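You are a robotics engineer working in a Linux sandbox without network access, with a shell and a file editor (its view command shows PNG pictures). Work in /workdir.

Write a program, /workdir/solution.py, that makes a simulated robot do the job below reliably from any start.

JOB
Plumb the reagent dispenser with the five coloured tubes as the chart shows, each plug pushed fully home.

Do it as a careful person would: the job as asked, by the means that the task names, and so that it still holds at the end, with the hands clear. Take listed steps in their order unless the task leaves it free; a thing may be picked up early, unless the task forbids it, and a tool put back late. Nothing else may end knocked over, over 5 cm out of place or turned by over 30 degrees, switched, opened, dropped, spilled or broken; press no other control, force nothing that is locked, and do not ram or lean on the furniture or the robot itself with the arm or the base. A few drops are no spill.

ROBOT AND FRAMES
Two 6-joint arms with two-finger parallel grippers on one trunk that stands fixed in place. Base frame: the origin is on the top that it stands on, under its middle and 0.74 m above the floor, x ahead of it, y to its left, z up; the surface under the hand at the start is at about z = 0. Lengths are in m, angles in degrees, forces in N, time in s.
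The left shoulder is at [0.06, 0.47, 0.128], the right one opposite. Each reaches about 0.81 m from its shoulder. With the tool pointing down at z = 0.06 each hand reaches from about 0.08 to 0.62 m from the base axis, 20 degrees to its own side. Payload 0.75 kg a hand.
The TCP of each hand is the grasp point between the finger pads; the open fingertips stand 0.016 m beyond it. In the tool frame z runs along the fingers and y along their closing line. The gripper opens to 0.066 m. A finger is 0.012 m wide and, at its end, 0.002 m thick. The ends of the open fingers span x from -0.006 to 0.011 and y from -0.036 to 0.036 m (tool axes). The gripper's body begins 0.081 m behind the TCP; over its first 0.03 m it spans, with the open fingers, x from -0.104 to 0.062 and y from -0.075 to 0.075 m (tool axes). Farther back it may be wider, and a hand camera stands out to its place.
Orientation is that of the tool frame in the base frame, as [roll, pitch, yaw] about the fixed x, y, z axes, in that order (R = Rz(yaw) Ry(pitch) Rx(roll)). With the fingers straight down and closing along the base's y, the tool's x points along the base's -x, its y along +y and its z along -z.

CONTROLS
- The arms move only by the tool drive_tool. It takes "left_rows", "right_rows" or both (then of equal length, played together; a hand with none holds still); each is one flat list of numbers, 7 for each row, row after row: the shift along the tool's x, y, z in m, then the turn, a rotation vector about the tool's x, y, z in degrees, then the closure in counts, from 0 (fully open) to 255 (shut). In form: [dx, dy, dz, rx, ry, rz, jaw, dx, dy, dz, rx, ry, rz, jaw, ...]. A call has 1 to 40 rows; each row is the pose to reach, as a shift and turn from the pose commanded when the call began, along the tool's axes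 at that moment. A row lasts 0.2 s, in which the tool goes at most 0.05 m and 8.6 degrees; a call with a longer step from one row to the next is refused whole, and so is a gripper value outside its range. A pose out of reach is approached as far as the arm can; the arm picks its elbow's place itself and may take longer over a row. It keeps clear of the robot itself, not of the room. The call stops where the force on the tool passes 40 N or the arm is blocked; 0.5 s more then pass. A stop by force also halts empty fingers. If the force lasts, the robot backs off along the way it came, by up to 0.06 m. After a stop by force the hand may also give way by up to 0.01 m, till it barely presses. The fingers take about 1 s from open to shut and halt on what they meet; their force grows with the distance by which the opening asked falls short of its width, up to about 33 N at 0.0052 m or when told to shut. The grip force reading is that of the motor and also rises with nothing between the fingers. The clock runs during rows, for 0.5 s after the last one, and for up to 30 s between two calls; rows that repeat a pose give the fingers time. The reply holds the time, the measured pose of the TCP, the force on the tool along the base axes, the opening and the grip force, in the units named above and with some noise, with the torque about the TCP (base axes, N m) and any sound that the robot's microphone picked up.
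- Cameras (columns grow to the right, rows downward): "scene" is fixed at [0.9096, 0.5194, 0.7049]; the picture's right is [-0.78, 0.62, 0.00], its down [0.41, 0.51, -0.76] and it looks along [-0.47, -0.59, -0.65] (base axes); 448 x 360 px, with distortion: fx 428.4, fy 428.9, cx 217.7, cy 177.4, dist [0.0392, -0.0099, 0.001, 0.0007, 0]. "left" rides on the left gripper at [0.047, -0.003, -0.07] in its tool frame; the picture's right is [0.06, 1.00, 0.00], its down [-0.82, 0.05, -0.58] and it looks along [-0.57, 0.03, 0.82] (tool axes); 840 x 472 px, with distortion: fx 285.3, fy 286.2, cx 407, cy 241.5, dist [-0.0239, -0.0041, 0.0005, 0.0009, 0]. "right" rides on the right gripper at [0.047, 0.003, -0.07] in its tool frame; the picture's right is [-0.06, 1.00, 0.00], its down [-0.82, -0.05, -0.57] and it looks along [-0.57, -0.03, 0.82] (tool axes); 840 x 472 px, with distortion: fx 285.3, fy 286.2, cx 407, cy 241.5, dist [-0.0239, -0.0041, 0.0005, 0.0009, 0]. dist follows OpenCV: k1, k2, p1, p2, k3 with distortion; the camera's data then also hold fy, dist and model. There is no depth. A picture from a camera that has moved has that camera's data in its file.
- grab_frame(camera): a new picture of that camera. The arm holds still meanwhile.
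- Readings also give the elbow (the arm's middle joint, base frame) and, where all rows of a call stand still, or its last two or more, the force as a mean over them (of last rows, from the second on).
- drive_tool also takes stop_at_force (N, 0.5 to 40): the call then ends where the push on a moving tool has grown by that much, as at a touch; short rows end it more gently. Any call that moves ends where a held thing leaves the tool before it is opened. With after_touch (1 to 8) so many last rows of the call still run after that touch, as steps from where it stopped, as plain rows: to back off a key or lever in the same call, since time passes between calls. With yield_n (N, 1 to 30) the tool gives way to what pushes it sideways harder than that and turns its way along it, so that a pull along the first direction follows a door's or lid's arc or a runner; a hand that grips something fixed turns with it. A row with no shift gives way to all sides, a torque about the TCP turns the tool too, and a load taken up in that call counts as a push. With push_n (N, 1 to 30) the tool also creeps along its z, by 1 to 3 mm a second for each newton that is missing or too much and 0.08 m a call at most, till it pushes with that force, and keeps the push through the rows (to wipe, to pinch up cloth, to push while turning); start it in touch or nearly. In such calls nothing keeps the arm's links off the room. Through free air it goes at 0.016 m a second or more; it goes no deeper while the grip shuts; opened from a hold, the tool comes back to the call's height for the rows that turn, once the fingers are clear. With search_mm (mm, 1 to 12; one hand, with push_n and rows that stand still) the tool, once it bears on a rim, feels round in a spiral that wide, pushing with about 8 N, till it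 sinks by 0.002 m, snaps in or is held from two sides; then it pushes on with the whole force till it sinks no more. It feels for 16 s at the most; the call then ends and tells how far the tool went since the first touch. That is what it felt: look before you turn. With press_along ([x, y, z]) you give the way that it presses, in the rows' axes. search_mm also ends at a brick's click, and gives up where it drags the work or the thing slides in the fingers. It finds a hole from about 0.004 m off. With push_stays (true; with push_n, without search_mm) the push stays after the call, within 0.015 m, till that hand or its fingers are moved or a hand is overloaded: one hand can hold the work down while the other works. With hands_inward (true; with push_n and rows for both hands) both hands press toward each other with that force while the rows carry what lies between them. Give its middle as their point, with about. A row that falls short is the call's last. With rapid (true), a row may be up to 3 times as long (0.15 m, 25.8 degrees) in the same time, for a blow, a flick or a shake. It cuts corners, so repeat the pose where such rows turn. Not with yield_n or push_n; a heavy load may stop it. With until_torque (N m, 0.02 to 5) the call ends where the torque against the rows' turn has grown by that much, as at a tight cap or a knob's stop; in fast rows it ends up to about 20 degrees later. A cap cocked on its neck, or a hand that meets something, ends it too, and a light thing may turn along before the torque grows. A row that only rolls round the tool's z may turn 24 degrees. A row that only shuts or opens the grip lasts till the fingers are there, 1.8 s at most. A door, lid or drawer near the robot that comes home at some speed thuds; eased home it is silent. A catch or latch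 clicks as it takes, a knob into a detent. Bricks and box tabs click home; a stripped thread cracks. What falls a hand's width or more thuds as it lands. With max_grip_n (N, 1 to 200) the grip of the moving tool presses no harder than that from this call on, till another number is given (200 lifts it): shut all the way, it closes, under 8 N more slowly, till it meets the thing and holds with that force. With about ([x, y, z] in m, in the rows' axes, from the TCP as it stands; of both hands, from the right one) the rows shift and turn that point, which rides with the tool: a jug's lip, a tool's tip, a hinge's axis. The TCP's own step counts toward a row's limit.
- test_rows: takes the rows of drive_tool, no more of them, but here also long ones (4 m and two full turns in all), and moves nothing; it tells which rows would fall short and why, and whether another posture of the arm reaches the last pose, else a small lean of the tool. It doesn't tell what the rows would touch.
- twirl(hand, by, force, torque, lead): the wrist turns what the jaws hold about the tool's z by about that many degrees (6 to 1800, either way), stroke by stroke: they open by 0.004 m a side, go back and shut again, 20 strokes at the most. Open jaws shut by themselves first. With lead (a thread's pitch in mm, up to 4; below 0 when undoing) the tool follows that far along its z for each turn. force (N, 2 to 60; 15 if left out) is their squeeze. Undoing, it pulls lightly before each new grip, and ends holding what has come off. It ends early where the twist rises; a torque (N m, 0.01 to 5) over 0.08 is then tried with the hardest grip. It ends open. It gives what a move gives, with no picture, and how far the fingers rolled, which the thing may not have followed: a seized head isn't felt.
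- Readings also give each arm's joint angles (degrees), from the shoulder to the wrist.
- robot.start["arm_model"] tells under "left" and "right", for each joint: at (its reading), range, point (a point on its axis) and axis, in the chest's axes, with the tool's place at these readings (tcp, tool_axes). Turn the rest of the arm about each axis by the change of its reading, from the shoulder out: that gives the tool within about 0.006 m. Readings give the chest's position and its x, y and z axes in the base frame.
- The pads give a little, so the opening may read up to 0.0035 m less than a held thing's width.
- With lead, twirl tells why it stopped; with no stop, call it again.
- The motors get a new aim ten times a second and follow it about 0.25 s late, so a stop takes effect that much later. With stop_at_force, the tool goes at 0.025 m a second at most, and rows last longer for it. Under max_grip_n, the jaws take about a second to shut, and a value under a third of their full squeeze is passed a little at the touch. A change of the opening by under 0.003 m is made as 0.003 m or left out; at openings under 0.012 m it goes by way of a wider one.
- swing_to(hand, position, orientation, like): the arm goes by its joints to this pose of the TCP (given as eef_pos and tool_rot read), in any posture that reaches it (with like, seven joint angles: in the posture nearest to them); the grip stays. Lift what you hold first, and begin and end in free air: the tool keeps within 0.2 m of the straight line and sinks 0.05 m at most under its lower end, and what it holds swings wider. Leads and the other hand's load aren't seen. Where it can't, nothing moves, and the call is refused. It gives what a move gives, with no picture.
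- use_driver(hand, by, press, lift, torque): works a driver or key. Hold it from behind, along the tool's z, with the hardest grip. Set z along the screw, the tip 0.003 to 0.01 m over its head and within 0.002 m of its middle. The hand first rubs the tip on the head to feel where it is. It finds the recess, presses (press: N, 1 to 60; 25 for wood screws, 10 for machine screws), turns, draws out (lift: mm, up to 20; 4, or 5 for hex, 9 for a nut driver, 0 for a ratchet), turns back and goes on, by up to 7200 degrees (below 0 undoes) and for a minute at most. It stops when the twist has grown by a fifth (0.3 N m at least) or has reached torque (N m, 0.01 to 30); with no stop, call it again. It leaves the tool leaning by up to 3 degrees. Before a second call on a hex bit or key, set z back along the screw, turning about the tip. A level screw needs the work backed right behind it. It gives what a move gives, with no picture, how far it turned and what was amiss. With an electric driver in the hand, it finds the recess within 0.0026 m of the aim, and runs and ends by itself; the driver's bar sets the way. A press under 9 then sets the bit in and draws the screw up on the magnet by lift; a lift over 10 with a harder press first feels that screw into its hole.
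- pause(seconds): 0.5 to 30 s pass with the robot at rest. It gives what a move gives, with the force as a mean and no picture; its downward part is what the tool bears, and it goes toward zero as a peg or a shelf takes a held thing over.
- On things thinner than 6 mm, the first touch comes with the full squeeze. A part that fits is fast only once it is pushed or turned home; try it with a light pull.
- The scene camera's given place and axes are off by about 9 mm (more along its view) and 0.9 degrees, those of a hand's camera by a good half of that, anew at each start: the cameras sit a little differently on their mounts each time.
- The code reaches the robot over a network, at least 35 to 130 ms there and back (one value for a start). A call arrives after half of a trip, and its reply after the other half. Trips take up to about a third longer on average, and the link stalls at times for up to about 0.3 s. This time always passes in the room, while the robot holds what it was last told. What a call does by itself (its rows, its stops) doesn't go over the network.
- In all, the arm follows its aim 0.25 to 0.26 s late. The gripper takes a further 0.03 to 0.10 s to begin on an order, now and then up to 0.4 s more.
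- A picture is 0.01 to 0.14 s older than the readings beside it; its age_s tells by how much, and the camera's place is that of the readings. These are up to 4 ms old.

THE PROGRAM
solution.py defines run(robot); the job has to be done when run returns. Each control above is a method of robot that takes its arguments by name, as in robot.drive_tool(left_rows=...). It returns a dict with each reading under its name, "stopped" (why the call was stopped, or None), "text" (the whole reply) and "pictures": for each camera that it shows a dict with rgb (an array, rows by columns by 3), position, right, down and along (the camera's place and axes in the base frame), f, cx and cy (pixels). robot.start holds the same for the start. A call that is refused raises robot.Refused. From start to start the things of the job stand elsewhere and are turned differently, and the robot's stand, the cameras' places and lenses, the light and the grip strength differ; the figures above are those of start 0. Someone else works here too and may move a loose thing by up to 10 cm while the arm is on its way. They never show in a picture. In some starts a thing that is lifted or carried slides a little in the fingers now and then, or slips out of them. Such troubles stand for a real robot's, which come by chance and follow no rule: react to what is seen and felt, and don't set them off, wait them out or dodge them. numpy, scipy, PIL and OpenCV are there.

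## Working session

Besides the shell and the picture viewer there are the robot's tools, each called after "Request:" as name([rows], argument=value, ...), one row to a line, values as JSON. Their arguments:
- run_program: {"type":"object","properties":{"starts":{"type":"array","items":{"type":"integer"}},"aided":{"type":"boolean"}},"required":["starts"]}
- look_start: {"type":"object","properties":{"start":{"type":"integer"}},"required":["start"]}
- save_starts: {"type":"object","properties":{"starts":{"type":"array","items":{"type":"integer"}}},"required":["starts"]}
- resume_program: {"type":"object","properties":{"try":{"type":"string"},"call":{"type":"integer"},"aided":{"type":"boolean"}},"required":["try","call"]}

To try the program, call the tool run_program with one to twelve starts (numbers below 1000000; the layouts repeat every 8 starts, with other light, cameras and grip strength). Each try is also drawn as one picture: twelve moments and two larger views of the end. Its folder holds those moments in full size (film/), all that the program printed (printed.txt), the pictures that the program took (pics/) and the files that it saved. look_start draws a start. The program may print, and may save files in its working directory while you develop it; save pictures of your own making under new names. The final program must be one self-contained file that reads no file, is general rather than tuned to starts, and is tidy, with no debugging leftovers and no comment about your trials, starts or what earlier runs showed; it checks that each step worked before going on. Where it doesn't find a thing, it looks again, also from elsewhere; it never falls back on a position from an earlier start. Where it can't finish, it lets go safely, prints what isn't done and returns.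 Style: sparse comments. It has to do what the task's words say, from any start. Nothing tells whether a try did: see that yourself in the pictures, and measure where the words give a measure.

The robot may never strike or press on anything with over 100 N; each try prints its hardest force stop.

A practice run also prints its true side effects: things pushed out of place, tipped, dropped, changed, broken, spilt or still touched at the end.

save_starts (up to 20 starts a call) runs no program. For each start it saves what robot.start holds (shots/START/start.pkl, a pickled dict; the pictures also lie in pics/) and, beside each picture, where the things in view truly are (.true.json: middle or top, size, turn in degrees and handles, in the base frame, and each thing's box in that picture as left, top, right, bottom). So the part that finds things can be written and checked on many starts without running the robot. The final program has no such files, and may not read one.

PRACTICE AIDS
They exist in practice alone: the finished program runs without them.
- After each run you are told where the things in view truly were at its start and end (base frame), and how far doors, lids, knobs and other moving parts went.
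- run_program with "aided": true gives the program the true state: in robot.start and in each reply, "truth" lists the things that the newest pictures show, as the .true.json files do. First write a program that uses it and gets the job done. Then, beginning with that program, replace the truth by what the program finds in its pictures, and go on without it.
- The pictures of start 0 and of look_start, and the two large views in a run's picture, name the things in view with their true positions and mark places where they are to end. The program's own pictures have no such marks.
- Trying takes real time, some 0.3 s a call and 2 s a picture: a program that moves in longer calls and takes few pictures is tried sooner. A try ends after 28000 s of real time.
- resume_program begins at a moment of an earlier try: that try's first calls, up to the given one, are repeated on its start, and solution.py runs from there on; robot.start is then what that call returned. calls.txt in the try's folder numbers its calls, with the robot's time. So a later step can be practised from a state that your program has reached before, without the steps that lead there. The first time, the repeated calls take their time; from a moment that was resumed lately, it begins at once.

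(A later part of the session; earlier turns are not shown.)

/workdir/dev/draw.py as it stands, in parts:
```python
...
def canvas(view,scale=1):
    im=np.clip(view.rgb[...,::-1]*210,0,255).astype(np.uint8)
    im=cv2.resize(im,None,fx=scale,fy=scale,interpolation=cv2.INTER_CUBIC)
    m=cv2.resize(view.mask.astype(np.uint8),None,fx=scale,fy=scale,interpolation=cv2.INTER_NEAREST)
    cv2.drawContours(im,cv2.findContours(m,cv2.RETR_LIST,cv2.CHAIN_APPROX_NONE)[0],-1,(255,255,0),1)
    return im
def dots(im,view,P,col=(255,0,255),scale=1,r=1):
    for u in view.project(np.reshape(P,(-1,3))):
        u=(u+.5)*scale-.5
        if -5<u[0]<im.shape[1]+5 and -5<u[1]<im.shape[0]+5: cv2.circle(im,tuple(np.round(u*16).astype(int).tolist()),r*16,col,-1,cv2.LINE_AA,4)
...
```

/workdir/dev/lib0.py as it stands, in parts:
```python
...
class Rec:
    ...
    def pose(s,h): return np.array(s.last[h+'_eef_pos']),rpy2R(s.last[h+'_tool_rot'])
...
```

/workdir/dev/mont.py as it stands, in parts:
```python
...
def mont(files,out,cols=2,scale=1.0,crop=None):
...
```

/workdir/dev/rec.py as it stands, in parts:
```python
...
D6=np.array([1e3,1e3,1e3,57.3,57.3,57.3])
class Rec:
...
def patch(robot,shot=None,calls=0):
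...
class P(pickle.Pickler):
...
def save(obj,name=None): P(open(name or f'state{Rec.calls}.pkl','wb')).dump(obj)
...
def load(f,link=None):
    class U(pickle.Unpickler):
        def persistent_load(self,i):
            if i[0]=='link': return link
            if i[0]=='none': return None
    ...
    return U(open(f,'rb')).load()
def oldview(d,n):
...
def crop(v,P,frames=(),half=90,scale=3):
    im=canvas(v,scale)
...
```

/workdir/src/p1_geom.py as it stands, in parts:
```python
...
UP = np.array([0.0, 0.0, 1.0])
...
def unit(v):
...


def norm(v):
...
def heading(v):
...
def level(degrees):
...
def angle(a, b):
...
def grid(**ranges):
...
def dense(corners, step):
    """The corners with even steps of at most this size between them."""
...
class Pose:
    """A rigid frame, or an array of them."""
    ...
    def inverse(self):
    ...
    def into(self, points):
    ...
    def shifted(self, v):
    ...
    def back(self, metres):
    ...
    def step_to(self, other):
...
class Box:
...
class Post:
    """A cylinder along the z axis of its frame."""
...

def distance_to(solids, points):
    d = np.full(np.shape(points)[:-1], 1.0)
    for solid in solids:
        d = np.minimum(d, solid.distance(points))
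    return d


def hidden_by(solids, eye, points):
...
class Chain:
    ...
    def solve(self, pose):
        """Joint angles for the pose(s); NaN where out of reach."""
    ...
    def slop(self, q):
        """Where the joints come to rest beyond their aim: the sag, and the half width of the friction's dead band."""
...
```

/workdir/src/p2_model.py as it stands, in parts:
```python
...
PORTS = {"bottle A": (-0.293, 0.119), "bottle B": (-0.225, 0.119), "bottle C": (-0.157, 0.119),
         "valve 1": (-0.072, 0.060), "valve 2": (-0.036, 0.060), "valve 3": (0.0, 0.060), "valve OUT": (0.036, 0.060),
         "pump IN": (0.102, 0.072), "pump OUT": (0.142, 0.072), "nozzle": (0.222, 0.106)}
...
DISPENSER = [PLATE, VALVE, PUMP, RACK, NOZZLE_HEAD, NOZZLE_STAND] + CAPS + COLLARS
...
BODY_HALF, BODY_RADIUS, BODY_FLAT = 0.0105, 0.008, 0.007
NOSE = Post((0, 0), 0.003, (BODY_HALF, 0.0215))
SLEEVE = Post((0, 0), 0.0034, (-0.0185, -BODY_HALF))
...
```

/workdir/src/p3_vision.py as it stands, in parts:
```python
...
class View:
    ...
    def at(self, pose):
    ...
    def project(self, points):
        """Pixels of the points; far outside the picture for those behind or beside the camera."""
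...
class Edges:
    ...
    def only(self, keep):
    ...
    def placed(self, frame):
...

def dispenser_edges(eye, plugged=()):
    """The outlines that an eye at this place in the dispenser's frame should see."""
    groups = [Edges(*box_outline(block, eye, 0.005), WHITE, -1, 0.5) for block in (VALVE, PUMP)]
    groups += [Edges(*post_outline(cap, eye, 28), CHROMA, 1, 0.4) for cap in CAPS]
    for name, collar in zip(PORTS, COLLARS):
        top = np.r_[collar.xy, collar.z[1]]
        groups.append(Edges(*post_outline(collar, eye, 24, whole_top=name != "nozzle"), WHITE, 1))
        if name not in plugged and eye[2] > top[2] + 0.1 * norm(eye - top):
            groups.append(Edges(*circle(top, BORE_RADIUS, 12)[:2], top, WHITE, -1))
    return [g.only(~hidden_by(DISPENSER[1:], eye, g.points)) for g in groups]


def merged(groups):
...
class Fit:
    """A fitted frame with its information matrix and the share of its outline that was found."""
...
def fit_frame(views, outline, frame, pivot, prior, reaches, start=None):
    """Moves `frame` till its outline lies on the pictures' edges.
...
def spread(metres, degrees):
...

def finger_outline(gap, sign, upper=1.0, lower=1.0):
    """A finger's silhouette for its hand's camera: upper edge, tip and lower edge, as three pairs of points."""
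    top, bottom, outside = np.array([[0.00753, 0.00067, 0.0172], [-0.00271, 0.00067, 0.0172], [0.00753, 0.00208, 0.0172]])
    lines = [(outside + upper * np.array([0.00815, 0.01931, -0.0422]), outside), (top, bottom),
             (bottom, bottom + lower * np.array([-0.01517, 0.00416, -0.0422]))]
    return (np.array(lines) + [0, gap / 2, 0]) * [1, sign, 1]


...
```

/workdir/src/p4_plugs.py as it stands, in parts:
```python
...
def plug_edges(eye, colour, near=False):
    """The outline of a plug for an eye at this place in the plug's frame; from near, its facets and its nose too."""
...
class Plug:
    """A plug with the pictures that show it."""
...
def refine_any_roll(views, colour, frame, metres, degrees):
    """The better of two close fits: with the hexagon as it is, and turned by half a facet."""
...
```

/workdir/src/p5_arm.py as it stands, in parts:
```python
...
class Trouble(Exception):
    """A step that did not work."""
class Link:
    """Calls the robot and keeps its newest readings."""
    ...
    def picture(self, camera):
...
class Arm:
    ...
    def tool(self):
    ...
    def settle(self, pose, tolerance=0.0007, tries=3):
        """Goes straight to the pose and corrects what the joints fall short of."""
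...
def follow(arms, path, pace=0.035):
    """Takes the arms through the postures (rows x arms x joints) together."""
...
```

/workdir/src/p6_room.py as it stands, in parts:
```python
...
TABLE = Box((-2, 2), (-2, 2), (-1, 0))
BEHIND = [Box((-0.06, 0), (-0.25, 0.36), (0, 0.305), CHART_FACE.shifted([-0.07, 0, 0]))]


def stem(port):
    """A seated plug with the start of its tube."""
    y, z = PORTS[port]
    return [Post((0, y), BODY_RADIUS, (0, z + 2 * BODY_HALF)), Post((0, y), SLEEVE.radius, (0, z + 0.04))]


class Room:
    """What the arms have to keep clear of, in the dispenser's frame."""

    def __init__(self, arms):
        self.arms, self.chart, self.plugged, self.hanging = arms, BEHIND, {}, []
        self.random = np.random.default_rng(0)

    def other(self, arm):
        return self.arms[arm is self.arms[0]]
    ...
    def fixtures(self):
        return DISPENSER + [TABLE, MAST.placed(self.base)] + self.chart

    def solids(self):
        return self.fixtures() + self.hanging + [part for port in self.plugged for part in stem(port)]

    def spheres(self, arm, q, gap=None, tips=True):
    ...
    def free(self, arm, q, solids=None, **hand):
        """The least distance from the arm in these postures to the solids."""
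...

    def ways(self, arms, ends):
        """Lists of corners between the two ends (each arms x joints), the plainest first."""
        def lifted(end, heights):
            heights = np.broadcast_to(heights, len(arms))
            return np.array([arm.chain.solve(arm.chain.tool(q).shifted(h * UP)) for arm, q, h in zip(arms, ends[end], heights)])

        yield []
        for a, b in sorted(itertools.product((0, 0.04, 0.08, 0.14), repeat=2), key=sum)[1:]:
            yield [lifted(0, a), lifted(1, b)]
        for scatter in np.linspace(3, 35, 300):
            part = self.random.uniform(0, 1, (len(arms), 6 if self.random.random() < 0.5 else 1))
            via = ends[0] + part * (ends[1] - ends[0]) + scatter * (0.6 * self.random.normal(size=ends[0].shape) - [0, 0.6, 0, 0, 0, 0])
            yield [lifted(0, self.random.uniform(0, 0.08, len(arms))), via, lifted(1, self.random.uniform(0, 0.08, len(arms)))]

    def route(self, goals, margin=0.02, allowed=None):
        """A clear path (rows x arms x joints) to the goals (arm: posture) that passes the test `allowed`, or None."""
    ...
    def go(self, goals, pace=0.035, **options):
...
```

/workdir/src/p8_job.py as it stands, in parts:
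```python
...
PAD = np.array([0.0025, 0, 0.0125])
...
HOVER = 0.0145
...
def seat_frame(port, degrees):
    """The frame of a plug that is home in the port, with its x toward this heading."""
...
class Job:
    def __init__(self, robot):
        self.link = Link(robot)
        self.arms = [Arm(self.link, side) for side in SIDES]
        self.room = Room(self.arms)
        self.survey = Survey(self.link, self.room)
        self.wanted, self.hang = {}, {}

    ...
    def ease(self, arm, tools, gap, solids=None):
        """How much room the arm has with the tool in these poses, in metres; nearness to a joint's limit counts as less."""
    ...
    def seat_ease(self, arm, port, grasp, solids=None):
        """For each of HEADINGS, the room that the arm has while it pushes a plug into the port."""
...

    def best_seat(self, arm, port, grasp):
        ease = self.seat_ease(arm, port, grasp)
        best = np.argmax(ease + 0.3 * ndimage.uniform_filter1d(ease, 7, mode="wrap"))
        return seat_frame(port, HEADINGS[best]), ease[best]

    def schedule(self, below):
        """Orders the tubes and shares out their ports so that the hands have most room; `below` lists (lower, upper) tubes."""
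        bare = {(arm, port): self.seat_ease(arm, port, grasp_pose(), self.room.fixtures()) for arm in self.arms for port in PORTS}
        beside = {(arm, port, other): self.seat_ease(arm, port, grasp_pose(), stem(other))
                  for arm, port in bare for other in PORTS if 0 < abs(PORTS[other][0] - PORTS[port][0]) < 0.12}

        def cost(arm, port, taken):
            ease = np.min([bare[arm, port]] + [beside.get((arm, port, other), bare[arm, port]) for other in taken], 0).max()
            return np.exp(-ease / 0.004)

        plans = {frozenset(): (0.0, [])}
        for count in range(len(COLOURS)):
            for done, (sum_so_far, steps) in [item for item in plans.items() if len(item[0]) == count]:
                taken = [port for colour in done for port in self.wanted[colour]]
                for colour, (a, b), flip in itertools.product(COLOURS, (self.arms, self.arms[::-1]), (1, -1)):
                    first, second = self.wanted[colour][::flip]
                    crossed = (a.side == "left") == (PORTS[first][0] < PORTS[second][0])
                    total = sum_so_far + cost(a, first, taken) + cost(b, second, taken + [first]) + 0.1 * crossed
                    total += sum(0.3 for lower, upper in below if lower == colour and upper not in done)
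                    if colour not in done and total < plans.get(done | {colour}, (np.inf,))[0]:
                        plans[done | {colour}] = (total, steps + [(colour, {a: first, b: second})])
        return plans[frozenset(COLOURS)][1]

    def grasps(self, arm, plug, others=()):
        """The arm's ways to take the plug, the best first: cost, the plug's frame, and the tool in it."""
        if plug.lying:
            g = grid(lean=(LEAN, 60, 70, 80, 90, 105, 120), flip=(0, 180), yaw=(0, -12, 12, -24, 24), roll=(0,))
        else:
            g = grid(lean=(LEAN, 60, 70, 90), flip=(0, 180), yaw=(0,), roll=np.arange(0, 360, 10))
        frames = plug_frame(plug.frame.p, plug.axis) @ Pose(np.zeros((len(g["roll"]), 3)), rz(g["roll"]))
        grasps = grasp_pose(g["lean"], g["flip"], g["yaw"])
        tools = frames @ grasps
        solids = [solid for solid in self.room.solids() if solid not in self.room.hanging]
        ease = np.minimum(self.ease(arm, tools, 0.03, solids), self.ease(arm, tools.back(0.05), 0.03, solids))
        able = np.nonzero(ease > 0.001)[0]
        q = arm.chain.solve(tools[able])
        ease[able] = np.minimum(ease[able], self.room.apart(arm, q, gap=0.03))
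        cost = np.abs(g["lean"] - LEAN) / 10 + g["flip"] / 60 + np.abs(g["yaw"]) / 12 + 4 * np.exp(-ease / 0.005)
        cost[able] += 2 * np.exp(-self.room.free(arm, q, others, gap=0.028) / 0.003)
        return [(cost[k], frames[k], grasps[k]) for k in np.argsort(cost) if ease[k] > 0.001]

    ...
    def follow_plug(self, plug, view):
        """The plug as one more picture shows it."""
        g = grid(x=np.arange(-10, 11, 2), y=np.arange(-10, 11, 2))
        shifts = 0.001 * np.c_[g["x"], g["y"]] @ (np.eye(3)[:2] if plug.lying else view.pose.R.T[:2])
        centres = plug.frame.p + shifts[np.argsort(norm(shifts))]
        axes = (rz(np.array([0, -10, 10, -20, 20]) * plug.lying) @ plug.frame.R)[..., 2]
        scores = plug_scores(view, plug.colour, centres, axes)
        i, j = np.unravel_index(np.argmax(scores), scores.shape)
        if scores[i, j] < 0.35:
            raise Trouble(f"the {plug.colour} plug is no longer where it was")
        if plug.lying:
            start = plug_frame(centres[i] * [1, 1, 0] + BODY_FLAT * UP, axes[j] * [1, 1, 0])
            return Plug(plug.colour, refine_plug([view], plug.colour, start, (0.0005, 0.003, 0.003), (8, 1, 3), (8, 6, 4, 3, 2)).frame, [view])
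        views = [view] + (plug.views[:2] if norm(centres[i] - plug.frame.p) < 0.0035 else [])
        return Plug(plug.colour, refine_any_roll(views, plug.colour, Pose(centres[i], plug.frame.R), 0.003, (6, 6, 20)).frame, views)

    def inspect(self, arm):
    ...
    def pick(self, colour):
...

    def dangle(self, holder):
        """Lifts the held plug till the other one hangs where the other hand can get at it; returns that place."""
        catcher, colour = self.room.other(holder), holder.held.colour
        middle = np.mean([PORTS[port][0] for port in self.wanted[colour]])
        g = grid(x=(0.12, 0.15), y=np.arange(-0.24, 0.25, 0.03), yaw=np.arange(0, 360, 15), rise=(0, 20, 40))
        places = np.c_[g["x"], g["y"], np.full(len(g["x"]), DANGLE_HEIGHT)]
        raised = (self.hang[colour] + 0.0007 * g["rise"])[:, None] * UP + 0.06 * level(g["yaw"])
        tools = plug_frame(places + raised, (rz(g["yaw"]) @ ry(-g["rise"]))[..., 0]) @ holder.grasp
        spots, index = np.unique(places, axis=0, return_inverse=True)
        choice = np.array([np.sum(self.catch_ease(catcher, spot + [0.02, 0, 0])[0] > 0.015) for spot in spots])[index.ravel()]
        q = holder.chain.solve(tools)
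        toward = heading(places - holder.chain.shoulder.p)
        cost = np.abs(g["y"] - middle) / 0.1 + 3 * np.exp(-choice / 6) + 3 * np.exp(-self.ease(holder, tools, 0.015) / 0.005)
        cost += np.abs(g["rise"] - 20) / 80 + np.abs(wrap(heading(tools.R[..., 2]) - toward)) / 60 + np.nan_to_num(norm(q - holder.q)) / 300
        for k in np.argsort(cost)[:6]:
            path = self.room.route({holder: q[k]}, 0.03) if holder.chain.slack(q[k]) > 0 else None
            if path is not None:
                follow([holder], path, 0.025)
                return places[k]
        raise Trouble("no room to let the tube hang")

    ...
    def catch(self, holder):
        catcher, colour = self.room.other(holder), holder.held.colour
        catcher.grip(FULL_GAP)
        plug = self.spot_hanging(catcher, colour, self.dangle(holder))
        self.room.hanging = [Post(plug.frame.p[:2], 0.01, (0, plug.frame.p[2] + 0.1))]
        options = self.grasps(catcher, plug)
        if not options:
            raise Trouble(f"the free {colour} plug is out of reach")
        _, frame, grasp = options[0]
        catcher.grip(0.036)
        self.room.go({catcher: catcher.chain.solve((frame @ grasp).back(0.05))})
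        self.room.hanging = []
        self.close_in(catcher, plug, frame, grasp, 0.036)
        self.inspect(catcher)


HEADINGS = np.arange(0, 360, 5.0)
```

```bash
cd /workdir; python - <<'E'
import re
p='src/p6_room.py'; s=open(p).read()
a=s.index('def stem(port)'); b=s.index('class Room')
s=s[:a]+s[b:]
open(p,'w').write(s)
p='src/p2_model.py'; s=open(p).read()
s+='''

def stem(port):
    """A seated plug with the start of its tube."""
    y, z = PORTS[port]
    return [Post((0, y), BODY_RADIUS, (0, z + 2 * BODY_HALF)), Post((0, y), SLEEVE.radius, (0, z + 0.04))]


def mouth(port):
    return np.array([0, *PORTS[port]])
'''
open(p,'w').write(s)
p='src/p3_vision.py'; s=open(p).read()
s=s.replace('''def dispenser_edges(eye, plugged=()):''','''def dispenser_edges(eye, plugged=(), screens=()):''')
s=s.replace('''    return [g.only(~hidden_by(DISPENSER[1:], eye, g.points)) for g in groups]
''','''    screens = DISPENSER[1:] + list(screens) + [Post((0, PORTS[port][0]), BODY_RADIUS, PORTS[port][1] + np.array([0, 0.025])) for port in plugged]
    return [g.only(~hidden_by(screens, eye, g.points)) for g in merged(groups)]
''')
s=s.replace('''def finger_outline(''','''def sight_port(view, port, plugged, screens):
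    """The camera's pose as a nearby port and its surroundings show it."""
    def outline(radius):
        return lambda eye: [g.only(norm(g.points - mouth(port)) < radius) for g in dispenser_edges(eye, plugged, screens)]

    rough = fit_frame([view], outline(1.0), Pose(), view.pose.p, spread(0.002, 0.5), (10, 8, 5, 3, 2)).frame
    fit = fit_frame([view], outline(0.028), rough, rough.out(mouth(port)), spread(0.0005, 0.05), (3, 2, 2))
    return Fit(fit.frame.inverse() @ view.pose, fit.info, fit.found, fit.share)


def finger_outline(''')
open(p,'w').write(s)

p='src/p8_job.py'; s=open(p).read()
s=s.replace('''        views = [view] + (plug.views[:2] if norm(centres[i] - plug.frame.p) < 0.0035 else [])
        return Plug(plug.colour, refine_any_roll(views, plug.colour, Pose(centres[i], plug.frame.R), 0.003, (6, 6, 20)).frame, views)
''','''        return Plug(plug.colour, refine_any_roll([view], plug.colour, Pose(centres[i], plug.frame.R), 0.005, (4, 4, 20)).frame, [view])
''')
s=s.replace('''        for k in np.argsort(cost)[:6]:
            path = self.room.route({holder: q[k]}, 0.03) if holder.chain.slack(q[k]) > 0 else None
            if path is not None:
                follow([holder], path, 0.025)
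                return places[k]
''','''        for k in np.argsort(cost)[:6]:
            if holder.chain.slack(q[k]) > 0 and self.room.route({holder: q[k]}, 0.03) is not None:
                self.hoist(holder, tools[k])
                self.room.go({holder: q[k]}, 0.025, margin=0.03)
                return places[k]
''')
s=s.replace('''    def dangle(self, holder):''','''    def hoist(self, holder, goal):
        """Rises to the goal's height as steeply as it can, so that the tube is not dragged over the others."""
        shoulder = holder.chain.shoulder.p
        for part in (0, 0.25, 0.5, 0.75):
            place = goal.p + (1 - part) * (holder.tool.p - goal.p) * [1, 1, 0]
            q = holder.chain.solve(Pose(place, rz(heading(place - shoulder) - heading(goal.p - shoulder)) @ goal.R))
            path = self.room.route({holder: q}, 0.03) if holder.chain.slack(q) > 0 and norm(place - goal.p) > 0.05 else None
            if path is not None:
                return follow([holder], path, 0.025)

    def dangle(self, holder):''')
s=s.replace('''        self.inspect(catcher)

''','''        self.inspect(catcher)
        self.tether[colour] = norm(self.tail(holder, holder.q) - self.tail(catcher, catcher.q))

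    # ---- plugging in

    @staticmethod
    def tail(arm, q):
        """Where the tube is, a little behind the held plug."""
        return (arm.chain.tool(q) @ arm.held.frame @ Pose(-0.035 * UP)).p

    def carry(self, ports):
        """Takes the first arm's plug over its port, while the other hand follows with its own as near as it may."""
        (first, port), (second, later) = ports.items()
        tether = self.tether[first.held.colour]
        seat, _ = self.best_seat(first, port, first.grasp)
        hover = (seat @ first.grasp).shifted(HOVER * UP)
        busy = first.chain.solve(Pose([hover.p + 0.02 * UP, hover.p - HOVER * UP, hover.back(0.06).p], [hover.R] * 3))
        own, _ = self.best_seat(second, later, second.grasp)
        g = grid(x=np.arange(-0.12, 0.19, 0.03), y=np.arange(-0.15, 0.16, 0.03), z=(0.03, 0.06, 0.1, 0.14), yaw=(0, -30, 30))
        shifts = np.c_[g["x"], g["y"], g["z"]]
        tools = Pose(own.p + shifts, rz(g["yaw"]) @ own.R) @ second.grasp
        q = second.chain.solve(tools)
        able = (self.ease(second, tools, 0.015) > 0.015) & (norm(self.tail(second, q) - self.tail(first, busy[1])) < tether - 0.03)
        q, cost = q[able], (norm(shifts) / 0.05 + np.abs(g["yaw"]) / 60)[able]
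        apart = np.min([self.room.apart(second, q, theirs) for theirs in busy], 0)

        def slack(paths):
            return norm(self.tail(first, paths[first]) - self.tail(second, paths[second])).max() < tether + 0.004

        for k in np.argsort(cost + 4 * np.exp(-apart / 0.01))[:5]:
            path = self.room.route({first: busy[0], second: q[k]}, allowed=slack) if apart[k] > 0.005 else None
            if path is not None:
                follow([first, second], path, 0.025)
                return seat
        raise Trouble("no clear way to the ports")

    def locate(self, arm, port):
        """What has to be put before the arm's poses to make them true near this port."""
        view = self.inspect(arm)
        body = Post((0, 0), BODY_RADIUS + 0.001, (-0.02, BODY_HALF + 0.001))
        nose = Post((0, 0), NOSE.radius + 0.001, (0, NOSE.z[1] + 0.001))
        fit = sight_port(view, port, self.room.plugged, [part.placed(arm.tool @ arm.held.frame) for part in (body, nose)])
        return fit.frame @ view.pose.inverse()

    def align(self, arm, port, seat):
        """Brings the plug's nose just over the bore, by eye."""
        goal, fix = seat.shifted(HOVER * UP), Pose()
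        for _ in range(4):
            arm.settle(fix.inverse() @ goal @ arm.grasp, 0.0004)
            fix = self.locate(arm, port)
            plug = fix @ arm.tool @ arm.held.frame
            miss = plug.out(NOSE.z[1] * UP) - goal.out(NOSE.z[1] * UP)
            if norm(miss[:2]) < 0.0006 and angle(plug.R[:, 2], -UP) < 4:
                break
        return fix

''')
s=s.replace("self.wanted, self.hang = {}, {}","self.wanted, self.hang, self.tether = {}, {}, {}")
open(p,'w').write(s)
E
cat > dev/spy.py <<'E'
from rec import *
def truth(job,col):
    B=job.room.base; return [(np.array(t['centre'])-Rec.F,t['yaw'],t['tilt']) for t in job.link.readings.get('truth',[]) if t['name']==col+' plug']
def spy():
    Rec.ims=[]
    if hasattr(Job,'_spied'): return
    Job._spied=1
    f0=Job.follow_plug; i0=Job.inspect; s0=Job.spot_hanging; l0=Job.locate; p0=core.sight_port
    def follow_plug(self,plug,view):
        try: r=f0(self,plug,view)
        except Trouble: Rec.ims.append(crop(view,plug.frame.p,[plug.frame],100,2)); raise
        print(' follow',view.n,(plug.frame.step_to(r.frame)*D6).round(1),'tilt',round(angle(r.axis,-UP))); return r
    def inspect(self,arm):
        h=arm.held.frame; v=i0(self,arm); g=arm.grasp; print(' held',arm.side[0],v.n,'gap',arm.gap,'pad',(g.out(PAD)*1e3).round(1),'lean',angle(g.R[:,2],UP).round(1),'chg',(h.step_to(arm.held.frame)*D6).round(1),round(arm.held.score,2))
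        return v
    def spot(self,c,col,place):
        p=s0(self,c,col,place); o=self.room.other(c); H=o.tool@o.held.frame; print(' hanging',col,'want',place.round(3),'at',p.frame.p.round(3),'held',H.p.round(3),H.R[:,2].round(2),'tilt',round(angle(p.axis,-UP)),len(p.views))
        return p
    def sight_port(view,port,plugged,screens):
        f=p0(view,port,plugged,screens); Rec.last=(view,f,screens,plugged); return f
    def locate(self,arm,port):
        fix=l0(self,arm,port); v,f,sc,pl=Rec.last; P=fix@arm.tool@arm.held.frame; tip=P.out(NOSE.z[1]*UP)-mouth(port); d=level(heading(f.frame.R[:,2]))
        print(' port',port,'fix',(v.pose.step_to(f.frame)*D6).round(1),f.found,round(f.share,2),'tip depth/side/up',(np.array([tip@d,tip@np.cross(UP,d),tip[2]])*1e3).round(1),'tilt',angle(P.R[:,2],-UP).round(1))
        w=v.at(f.frame); im=canvas(w,3)
        for g in dispenser_edges(w.pose.p,pl,[s.placed(fix) for s in sc]): dots(im,w,g.points,(0,255,0),3)
        for g in plug_edges(P.into(w.pose.p),arm.held.colour,True): dots(im,w,P.out(g.points),(255,0,255),3)
        u=(w.project(mouth(port)+.008*UP)*3).astype(int); Rec.ims.append(cv2.copyMakeBorder(im,300,300,300,300,0)[u[1]:u[1]+600,u[0]+100:u[0]+500][::-1,::-1].copy())
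        return fix
    Job.follow_plug=follow_plug; Job.inspect=inspect; Job.spot_hanging=spot; Job.locate=locate; core.sight_port=sight_port
def resume(robot,d,n,shot):
    patch(robot,shot,n); spy(); link=Link(robot); job=load(f'/workdir/runs/{d}/state{n}.pkl',link); Rec.F=np.array([.125,.05,0]) if shot%8 in(1,6,7) else np.array([.375,0,0]); return job
def check(job): save(job); print('calls',Rec.calls)
def finish(cols=4,s=1):
    if Rec.ims: mont.mont(Rec.ims[-12:],'m.png',cols,s)
E
cat > dev/e9.py <<'E'
from spy import *
def run(robot):
    job=resume(robot,'018_start3',29,3); job.tether={}
    for c,(a,b) in job.wanted.items(): job.hang[c]=.19+.77*abs(PORTS[a][0]-PORTS[b][0])
    try:
        col,ports=job.schedule([])[0]
        job.pick(col); check(job); h=[a for a in job.arms if a.held][0]
        job.catch(h); check(job); print(job.tether)
        seat=job.carry(ports); job.seat=seat; job.ports=ports; a,port=list(ports.items())[0]; print(heading(seat.R[:,0])); check(job)
        job.fix=job.align(a,port,seat); check(job); print(truth(job,col))
    except Exception: print(traceback.format_exc()[-700:])
    finish()
E
cat > solution.py <<'E'
import sys; sys.path.insert(0,'/workdir/dev')
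from e9 import run
E
```

```text
(no output)
```

Request:
resume_program(try="018_start3", call=29, aided=true)

```text
start 3: the program ran to its end; ended at 93 s after 27 calls; force stops 0; side effects: plumb blue tube a is still touched; plumb blue tube b is still touched; picture: runs/019_start3/film.png
truly, at the start (base frame, m): red tube middle [0.484, -0.176, 0.003]; red plug middle [0.508, -0.055, 0.007], turned -81.0 degrees; red plug middle [0.472, -0.053, 0.007], turned -81.0 degrees; yellow tube middle [0.495, 0.207, 0.003]; yellow plug middle [0.494, 0.086, 0.007], turned -153.0 degrees; yellow plug middle [0.461, 0.099, 0.007], turned -173.0 degrees; blue tube middle [0.544, 0.256, 0.003]; blue plug middle [0.559, 0.169, 0.007], turned -88.0 degrees; blue plug middle [0.523, 0.17, 0.007], turned -88.0 degrees; green tube middle [0.566, 0.011, 0.003]; green plug middle [0.582, -0.072, 0.007], turned -90.0 degrees; green plug middle [0.546, -0.07, 0.007], turned -81.0 degrees; orange tube middle [0.564, -0.338, 0.003]; orange plug middle [0.567, -0.25, 0.007], turned -74.0 degrees; orange plug middle [0.532, -0.256, 0.007], turned -77.0 degrees; tubing chart middle [0.188, 0.148, 0.133], turned 89.0 degrees
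truly, at the end (base frame, m): red tube middle [0.484, -0.176, 0.003]; red plug middle [0.508, -0.055, 0.007], turned -81.0 degrees; red plug middle [0.472, -0.053, 0.007], turned -81.0 degrees; yellow tube middle [0.495, 0.207, 0.003]; yellow plug middle [0.494, 0.086, 0.007], turned -166.0 degrees; yellow plug middle [0.461, 0.099, 0.007], turned -175.0 degrees; blue tube middle [0.507, -0.009, 0.224]; blue plug middle [0.522, -0.057, 0.357], turned -61.0 degrees; blue plug middle [0.477, -0.028, 0.083], turned -34.0 degrees; green tube middle [0.566, 0.011, 0.003]; green plug middle [0.582, -0.072, 0.007], turned -90.0 degrees; green plug middle [0.546, -0.07, 0.007], turned -81.0 degrees; orange tube middle [0.564, -0.338, 0.003]; orange plug middle [0.567, -0.25, 0.007], turned -74.0 degrees; orange plug middle [0.532, -0.256, 0.007], turned -77.0 degrees; rinse bottle middle [0.375, -0.157, 0.064], turned 90.0 degrees
 follow 1 [-0.4  1.2  0.6 -1.7 -0.4 -0.6] tilt 90
 follow 2 [ 0.3  0.2  0.1 -0.1  0.2 -0.2] tilt 90
 held l 3 gap 0.0146 pad [-1.7 -0.  -1. ] lean 48.9 chg [ 0.5  0.  -0.2  0.5 -4.1  0.4] 0.72
calls 40
 hanging blue want [0.12  0.    0.075] at [ 0.102 -0.027  0.083] held [ 0.148 -0.054  0.356] [ 0.38 -0.67  0.64] tilt 10 2
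 follow 6 [-0.5 -0.8  2.  -0.2  0.4 -1.4] tilt 10
 follow 7 [ 0.1 -0.9  0.7 -0.3 -0.1 -2.1] tilt 10
 held r 8 gap 0.0146 pad [-0.8 -0.1 -0.9] lean 53.6 chg [-0.6  0.1 -0.7 -2.9  0.7 -0.8] 0.66
calls 56
{'blue': np.float64(0.2163421195089365)}
Traceback (most recent call last):
  File "/workdir/dev/e9.py", line 9, in run
    seat=job.carry(ports); job.seat=seat; job.ports=ports; a,port=list(ports.items())[0]; print(heading(seat.R[:,0])); check(job)
  File "/workdir/src/p8_job.py", line 258, in carry
    raise Trouble("no clear way to the ports")
core.Trouble: no clear way to the ports
```

```bash
cd /workdir; cat >> dev/spy.py <<'E'
class Dummy:
    def __init__(s,r): s.readings=r
def off(d,n):
    r=pickle.load(open(f'/workdir/runs/{d}/read{n}.pkl','rb')); return load(f'/workdir/runs/{d}/state{n}.pkl',Dummy(r))
def check(job): save(job); pickle.dump({k:v for k,v in job.link.readings.items() if k!='pictures'},open(f'read{Rec.calls}.pkl','wb')); print('calls',Rec.calls)
E
cat > dev/t12.py <<'E'
from spy import *
class D: pass
link=D(); link.readings={}
job=load('/workdir/runs/019_start3/state56.pkl',link)
L=pickle.load(open('/workdir/runs/019_start3/looks.pkl','rb'))
# rebuild readings
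R=job.arms[1]; Lf=job.arms[0]
def setq(a,q,gap=.0146):
    t=a.nominal.tool(q); link.readings.update({a.side+'_eef_pos':t.p,a.side+'_tool_rot':Rotation.from_matrix(t.R).as_euler('xyz',degrees=True),a.side+'_width':gap})
setq(R,L[-1]['q']); setq(Lf,Lf.aim+Lf.chain.slop(Lf.aim)[0])
print(Lf.q,R.q)
pickle.dump(link.readings,open('/workdir/runs/019_start3/read56.pkl','wb'))
ports={Lf:'valve 1',R:'bottle C'}
for a,p in ports.items():
    e=job.seat_ease(a,p,a.grasp); print(a.side,[(int(h),int(x*1e3)) for h,x in zip(HEADINGS,e) if x>0]); print(heading(job.best_seat(a,p,a.grasp)[0].R[:,0]), a.chain.shoulder.p)
r0=Room.route
def route(self,goals,**k):
    print('goal',[q.round() for q in goals.values()]); al=k['allowed']; n=[0,0]
    def a2(p): r=al(p); n[0]+=1; n[1]+=r; return r
    r=r0(self,goals,allowed=a2); print(n,r is None); return r
Room.route=route
job.carry(ports)
E
cd dev; python t12.py 2>&1 | tail -20
```

```text
135.00000004051424 [-0.3174  0.4675  0.1275]
right [(110, 5), (115, 14), (120, 20), (125, 20), (130, 20), (135, 20), (140, 20), (145, 20), (150, 20), (155, 20), (160, 20), (165, 20), (170, 20), (175, 20), (180, 20), (185, 20), (190, 20), (195, 20), (200, 20), (205, 20), (210, 17), (215, 4), (235, 6), (240, 19), (245, 20), (250, 20), (255, 20), (260, 20), (265, 20), (270, 20), (275, 20), (280, 20), (285, 20), (290, 20), (295, 20), (300, 20), (305, 20), (310, 20), (315, 20), (320, 20), (325, 20), (330, 20), (335, 13), (340, 4)]
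135.00000004051424 [-0.3171 -0.4699  0.1278]
goal [array([ 65.,  29.,  83., -38.,  25.,  43.]), array([ 63.,   2., 116., -62.,  65., 105.])]
[281, np.int64(59)] True
goal [array([ 65.,  29.,  83., -38.,  25.,  43.]), array([ 59.,   4., 113., -63.,  62., 102.])]
[283, np.int64(53)] True
goal [array([ 65.,  29.,  83., -38.,  25.,  43.]), array([ 68.,  -1., 119., -61.,  68., 108.])]
[290, np.int64(62)] True
goal [array([ 65.,  29.,  83., -38.,  25.,  43.]), array([ 70.,   2., 109., -59.,  73., 103.])]
[279, np.int64(57)] True
goal [array([ 65.,  29.,  83., -38.,  25.,  43.]), array([ 55.,   7., 109., -63.,  59.,  99.])]
[283, np.int64(61)] True
Traceback (most recent call last):
  File "/workdir/dev/t12.py", line 22, in <module>
    job.carry(ports)
    ~~~~~~~~~^^^^^^^
  File "/workdir/src/p8_job.py", line 258, in carry
    raise Trouble("no clear way to the ports")
core.Trouble: no clear way to the ports
```

```bash
cd /workdir/dev; cat > t13.py <<'E'
from spy import *
job=off('019_start3',56); Lf,R=job.arms; room=job.room
print(Lf.q.round(),R.q.round(),heading(-R.tool.R[:,2]),heading(-Lf.tool.R[:,2]))
for a,p in ((Lf,'valve 1'),(R,'bottle C')):
    for h in range(0,360,15):
        t=seat_frame(p,h)@a.grasp; q=a.chain.solve(t)
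        if a.chain.slack(q)>0: print(a.side,h,q.round(),round(room.free(a,q,gap=.02,tips=False)*1e3),round(a.chain.slack(q)))
g=np.array([[65,29,83,-38,25,43],[63,2,116,-62,65,105.]])
path=dense(np.array([[Lf.q,R.q],g]),12)
print(np.c_[room.free(Lf,path[:,0]),room.free(R,path[:,1]),room.apart(Lf,path[:,0],path[:,1]),norm(job.tail(Lf,path[:,0])-job.tail(R,path[:,1]))].round(3))
print(Lf.chain.low,Lf.chain.high)
E
python t13.py
```

```text
[ 44.  29.  56.  50.  21. 124.] [ 34.  42.  64.  46.  63. -75.] -80.38948299709642 119.51029653397647
left 60 [ 47.  51.  50.  48.  71. -92.] -20 15
left 75 [ 48.  42.  67.  51.  53. -87.] -13 24
left 90 [ 51.  36.  79.  51.  37. -79.] 3 27
left 105 [ 55.  32.  85.  43.  21. -60.] 14 11
left 120 [60. 31. 88.  0. 13. -6.] 17 3
left 135 [ 65.  32.  86. -45.  21.  51.] 17 11
left 150 [ 69.  35.  79. -54.  36.  71.] 7 26
left 165 [ 73.  41.  68. -54.  52.  80.] -13 25
left 180 [ 74.  50.  51. -52.  70.  84.] -45 16
right 105 [ 61.  44.  54. -42. 119. 126.] 21 3
right 120 [ 64.  36.  69. -47. 106. 121.] 21 16
right 135 [ 66.  28.  82. -51.  93. 117.] 21 29
right 150 [ 68.  21.  95. -56.  80. 113.] 21 42
right 165 [ 67.  13. 106. -62.  67. 109.] 21 53
right 180 [ 66.   6. 116. -68.  52. 105.] 21 42
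right 195 [ 61.   1. 124. -75.  36.  99.] 21 26
right 210 [ 54.  -4. 129. -81.  19.  92.] 21 9
right 240 [ 36.  -4. 129.  77.  20. -95.] 21 10
right 255 [  30.    1.  123.   71.   37. -102.] 21 27
right 270 [  25.    7.  116.   64.   53. -107.] 21 43
right 285 [  23.   14.  106.   58.   67. -112.] 21 52
right 300 [  23.   21.   94.   52.   81. -116.] 21 41
right 315 [  25.   29.   82.   47.   94. -120.] 21 28
right 330 [  27.   36.   68.   42.  106. -124.] 21 16
right 345 [  30.   45.   53.   38.  119. -129.] 21 3
[[ 0.027  0.045  0.071  0.214]
 [ 0.026  0.04   0.058  0.207]
 [ 0.025  0.022  0.047  0.2  ]
 [ 0.025  0.005  0.03   0.192]
 [ 0.024 -0.01   0.019  0.184]
 [ 0.024 -0.003  0.014  0.176]
 [ 0.024 -0.019 -0.003  0.167]
 [ 0.023 -0.036 -0.019  0.159]
 [ 0.023 -0.036 -0.025  0.151]
 [ 0.023 -0.03  -0.012  0.144]
 [ 0.023 -0.028  0.015  0.139]
 [ 0.024 -0.022  0.021  0.137]
 [ 0.024 -0.01   0.018  0.138]
 [ 0.025 -0.012  0.021  0.142]
 [ 0.025 -0.003  0.019  0.149]
 [ 0.024  0.013  0.028  0.158]]
[-171. -100.   20. -171.   10. -171.] [171.  66. 174. 171. 122. 171.]
```

```bash
cd /workdir; python - <<'E'
p='src/p1_geom.py'; s=open(p).read()
s=s.replace('''def distance_to(solids, points):''','''class Group:
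    """Solids inside a box; far from the box, only the box is measured."""

    def __init__(self, box, solids):
        self.box, self.solids = box, solids

    def distance(self, points):
        d = np.array(self.box.distance(points))
        near = d < 0.085
        d[near] = distance_to(self.solids, points[near])
        return d


def distance_to(solids, points):''')
open(p,'w').write(s)
p='src/p6_room.py'; s=open(p).read()
s=s.replace('''BEHIND =''','''HULL = Box((-0.045, 0.045), (-0.36, 0.284), (0, 0.16))
BEHIND =''')
s=s.replace('''        return DISPENSER + [TABLE, MAST.placed(self.base)] + self.chart

    def solids(self):
        return self.fixtures() + self.hanging + [part for port in self.plugged for part in stem(port)]
''','''        return self.solids(())

    def solids(self, plugged=None):
        stems = [part for port in (self.plugged if plugged is None else plugged) for part in stem(port)]
        return [Group(HULL, DISPENSER + stems), TABLE, MAST.placed(self.base)] + self.chart + self.hanging
''')
a=s.index('    def ways('); b=s.index('    def go(')
s=s[:a]+'''    def route(self, goals, margin=0.02, leeway=None, effort=400):
        """A clear path (rows x arms x joints) to the goals (arm: posture), or None; `leeway` must stay positive on it too."""
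        arms = list(goals)
        ends = np.array([[arm.q for arm in arms], list(goals.values())])
        solids = self.solids()

        def distances(path):
            between = self.apart(arms[0], path[:, 0], path[:, 1] if len(arms) > 1 else None)
            return np.stack([self.free(arm, path[:, k], solids) for k, arm in enumerate(arms)] + [between], 1)

        def lifted(end, height):
            return np.array([arm.chain.solve(arm.chain.tool(q).shifted(height * UP)) for arm, q in zip(arms, ends[end])])

        def shortfall(corners):
            if np.isnan(corners).any():
                return np.inf
            path = dense(corners, 3.0)
            places = [arm.chain.tool(path[:, k]).p for k, arm in enumerate(arms)]
            gone = np.stack([norm(p[:, None] - p[[0, -1]]) for p in places], -1)
            gone = np.concatenate([gone, gone.max(-1, keepdims=True)], -1)
            spare = [distances(path) - np.minimum(margin, (at_ends - 0.003 + 0.2 * gone).min(1))]
            spare += [0.002 * (arm.chain.slack(path[:, k]) - min(arm.chain.slack(ends[:, k]).min(), 0) + 1) for k, arm in enumerate(arms)]
            spare += [leeway(dict(zip(arms, np.swapaxes(path, 0, 1))))] if leeway else []
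            return sum(np.maximum(-part, 0).sum() for part in spare)

        at_ends, tried = distances(ends), []
        for a, b in sorted(itertools.product((0, 0.04, 0.08, 0.14), repeat=2), key=sum):
            corners = np.array([ends[0], *np.linspace(lifted(0, a), lifted(1, b), 7)[int(a == 0):7 - (b == 0)], ends[1]])
            tried.append((shortfall(corners), corners))
            if tried[-1][0] == 0:
                return corners
        lack, corners = min(tried, key=lambda way: way[0])
        for _ in range(effort):
            bump = np.exp(-((np.arange(len(corners)) - self.random.uniform(1, len(corners) - 2)) / self.random.uniform(0.6, 3)) ** 2)
            bump[[0, -1]] = 0
            push = self.random.normal(size=ends[0].shape) * [1, 1, 1, 2, 2, 2] * self.random.uniform(1, 12)
            trial = corners + bump[:, None, None] * push * (self.random.random(push.shape) < 0.4)
            if (less := shortfall(trial)) < lack:
                lack, corners = less, trial
            if lack == 0:
                return corners
        return None

'''+s[b:]
open(p,'w').write(s)

p='src/p8_job.py'; s=open(p).read()
a=s.index('    def best_seat('); b=s.index('    def schedule(')
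s=s[:a]+'''    def best_seat(self, arm, port, grasp, partner, near=None):
        """The plug's frame in the port that suits the arm best, and the room it then has; `partner` is the tube's other port."""
        seats, ease = seat_frame(port, HEADINGS), self.seat_ease(arm, port, grasp)
        q = arm.chain.solve(seats @ grasp)
        cost = 6 * np.exp(-ease / 0.005) + np.exp(-arm.chain.slack(q) / 15) + 0.5 * level(HEADINGS) @ unit(mouth(partner) - mouth(port))
        best = np.nanargmin(cost + np.nan_to_num(norm(q - (q if near is None else near))) / 200)
        return seats[best], ease[best]

'''+s[b:]
s=s.replace("seat, _ = self.best_seat(first, port, first.grasp)","seat, _ = self.best_seat(first, port, first.grasp, later, first.q)")
s=s.replace("own, _ = self.best_seat(second, later, second.grasp)","own, _ = self.best_seat(second, later, second.grasp, port, second.q)")
s=s.replace("return norm(self.tail(first, paths[first]) - self.tail(second, paths[second])).max() < tether + 0.004","return tether + 0.004 - norm(self.tail(first, paths[first]) - self.tail(second, paths[second]))")
s=s.replace("allowed=slack","leeway=slack")
s=s.replace("solids = [solid for solid in self.room.solids() if solid not in self.room.hanging]","solids = [solid for solid in self.room.solids() if solid not in self.room.hanging]")
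open(p,'w').write(s)
E
cd dev; cat > t13.py <<'E'
from spy import *
job=off('019_start3',56); Lf,R=job.arms; room=job.room
def follow(arms,path,pace): print(path.round())
core.follow=follow
t=time.time(); print(heading(job.carry({Lf:'valve 1',R:'bottle C'}).R[:,0]),time.time()-t)
g=np.array([[65,29,83,-38,25,43],[63,2,116,-62,65,105.]])
for k in range(3):
    t=time.time(); print(room.route({Lf:g[0],R:g[1]},leeway=lambda p:.22-norm(job.tail(Lf,p[Lf])-job.tail(R,p[R]))) is not None,time.time()-t)
E
python t13.py
```

```text
[[[  44.   29.   56.   50.   21.  124.]
  [  34.   42.   64.   46.   63.  -75.]]

 [[  38.   28.   61.   44.   25.   98.]
  [  32.   26.   81.   42.   53.  -79.]]

 [[  39.   26.   68.   34.   26.   81.]
  [  29.   15.   89.   38.   50.  -86.]]

 [[  44.   19.   80.   29.   24.   67.]
  [  25.    8.   89.   35.   47. -103.]]

 [[  48.   11.   82.   24.   24.   53.]
  [  22.    6.   90.   41.   44. -112.]]

 [[  51.   22.   79.    3.   25.   42.]
  [  21.    7.   79.   57.   61. -101.]]

 [[  57.   25.   79.  -18.   28.   34.]
  [  21.    6.   84.   64.   71. -103.]]

 [[  67.   30.   82.  -44.   29.   52.]
  [  23.   11.  103.   56.   70. -107.]]]
140.00000003682902 0.3453710079193115
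True 0.4319274425506592
True 1.7363436222076416
True 1.1551263332366943
```

```bash
cd /workdir; cat > dev/e9.py <<'E'
from spy import *
def run(robot):
    job=resume(robot,'019_start3',56,3)
    try:
        col,ports=job.schedule([])[0]
        seat=job.carry(ports); job.seat=seat; job.ports=ports; a,port=list(ports.items())[0]; print(heading(seat.R[:,0])); check(job)
        job.fix=job.align(a,port,seat); check(job); print(truth(job,col))
    except Exception: print(traceback.format_exc()[-700:])
    finish()
E
```

```text
(no output)
```

Request:
resume_program(try="019_start3", call=56, aided=true)

```text
start 3: the program ran to its end; ended at 107 s after 9 calls; force stops 0; side effects: plumb blue tube a is still touched; plumb blue tube b is still touched; plumb blue tube a does not stay where it was left; picture: runs/020_start3/film.png
truly, at the start (base frame, m): red tube middle [0.484, -0.176, 0.003]; red plug middle [0.508, -0.055, 0.007], turned -81.0 degrees; red plug middle [0.472, -0.053, 0.007], turned -81.0 degrees; yellow tube middle [0.495, 0.207, 0.003]; yellow plug middle [0.494, 0.086, 0.007], turned -153.0 degrees; yellow plug middle [0.461, 0.099, 0.007], turned -173.0 degrees; blue tube middle [0.544, 0.256, 0.003]; blue plug middle [0.559, 0.169, 0.007], turned -88.0 degrees; blue plug middle [0.523, 0.17, 0.007], turned -88.0 degrees; green tube middle [0.566, 0.011, 0.003]; green plug middle [0.582, -0.072, 0.007], turned -90.0 degrees; green plug middle [0.546, -0.07, 0.007], turned -81.0 degrees; orange tube middle [0.564, -0.338, 0.003]; orange plug middle [0.567, -0.25, 0.007], turned -74.0 degrees; orange plug middle [0.532, -0.256, 0.007], turned -77.0 degrees; tubing chart middle [0.188, 0.148, 0.133], turned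 89.0 degrees
truly, at the end (base frame, m): red tube middle [0.484, -0.176, 0.003]; red plug middle [0.508, -0.055, 0.007], turned -81.0 degrees; red plug middle [0.472, -0.053, 0.007], turned -81.0 degrees; yellow tube middle [0.495, 0.207, 0.003]; yellow plug middle [0.494, 0.086, 0.007], turned -166.0 degrees; yellow plug middle [0.461, 0.099, 0.007], turned -175.0 degrees; blue tube middle [0.416, -0.113, 0.155]; blue plug middle [0.375, -0.072, 0.084], turned -41.0 degrees; blue plug middle [0.377, -0.158, 0.156], turned -22.0 degrees; green tube middle [0.566, 0.011, 0.003]; green plug middle [0.582, -0.072, 0.007], turned -90.0 degrees; green plug middle [0.546, -0.07, 0.007], turned -81.0 degrees; orange tube middle [0.564, -0.338, 0.003]; orange plug middle [0.567, -0.25, 0.007], turned -74.0 degrees; orange plug middle [0.532, -0.256, 0.007], turned -77.0 degrees; rinse bottle middle [0.375, -0.157, 0.064], turned 90.0 degrees
140.00000003682902
calls 57
 held l 1 gap 0.0146 pad [-1.9 -0.1 -0.7] lean 45.0 chg [ 0.   0.  -0.2 -0.4 -3.9 -2. ] 0.72
 port valve 1 fix [-1.7  0.3 -0.1 -0.1  0.4 -0.2] 47 0.8 tip depth/side/up [-0.7 -0.7  2. ] tilt 3.8
 held l 2 gap 0.0146 pad [-2.  -0.  -0.7] lean 44.3 chg [ 0.  -0.  -0.1 41.9 -1.6 43.1] 0.79
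 port valve 1 fix [-1.8  0.2 -0.2 -0.1  0.4 -0.2] 51 0.8 tip depth/side/up [0.4 0.1 4.3] tilt 0.9
calls 65
[(array([ 0.   , -0.072,  0.084]), -41.0, 8), (array([ 0.002, -0.158,  0.156]), -22.0, 3)]
```

View /workdir/runs/020_start3/m.png

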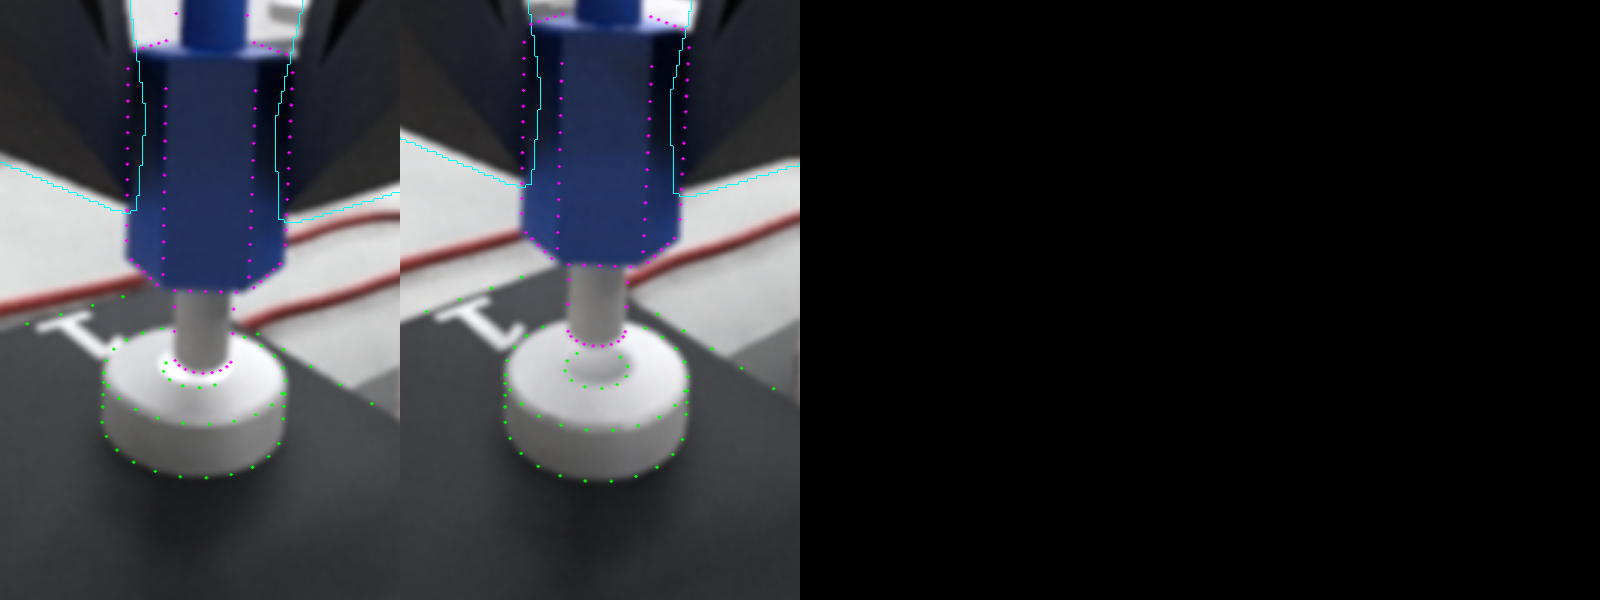

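```bash
cd /workdir; python -c "
import cv2
im=cv2.imread('runs/020_start3/film.png'); cv2.imwrite('tmp/m.png',im[600:])"
```

```text
(no output)
```

View /workdir/tmp/m.png

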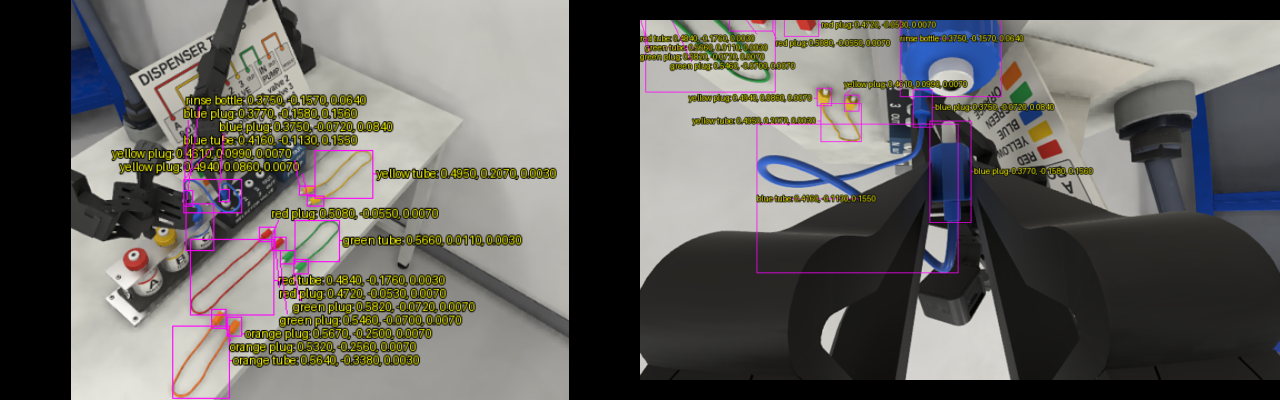

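```bash
cd /workdir/dev; cat > t14.py <<'E'
from spy import *
ims=[]
for d,n in (('018_start3',14),('019_start3',3),('019_start3',8),('020_start3',2)):
    v=oldview('/workdir/runs/'+d,n); raw=picture('/workdir/runs/'+d,n,v.e['side'])['rgb'][...,::-1]
    tool=v.pose@v.e['mount'].inverse(); u=v.project(tool.out(PAD+[0,0,.02*(n==14)])).astype(int)
    c=raw[u[1]-85:u[1]+85,u[0]-42:u[0]+42].astype(np.float32); c=(255*(c/255)**.7).astype(np.uint8)
    ims.append(cv2.resize(c,None,fx=5,fy=5,interpolation=cv2.INTER_CUBIC))
mont.mont(ims,'../tmp/m.png',4,1)
E
python t14.py
```

```text
(no output)
```

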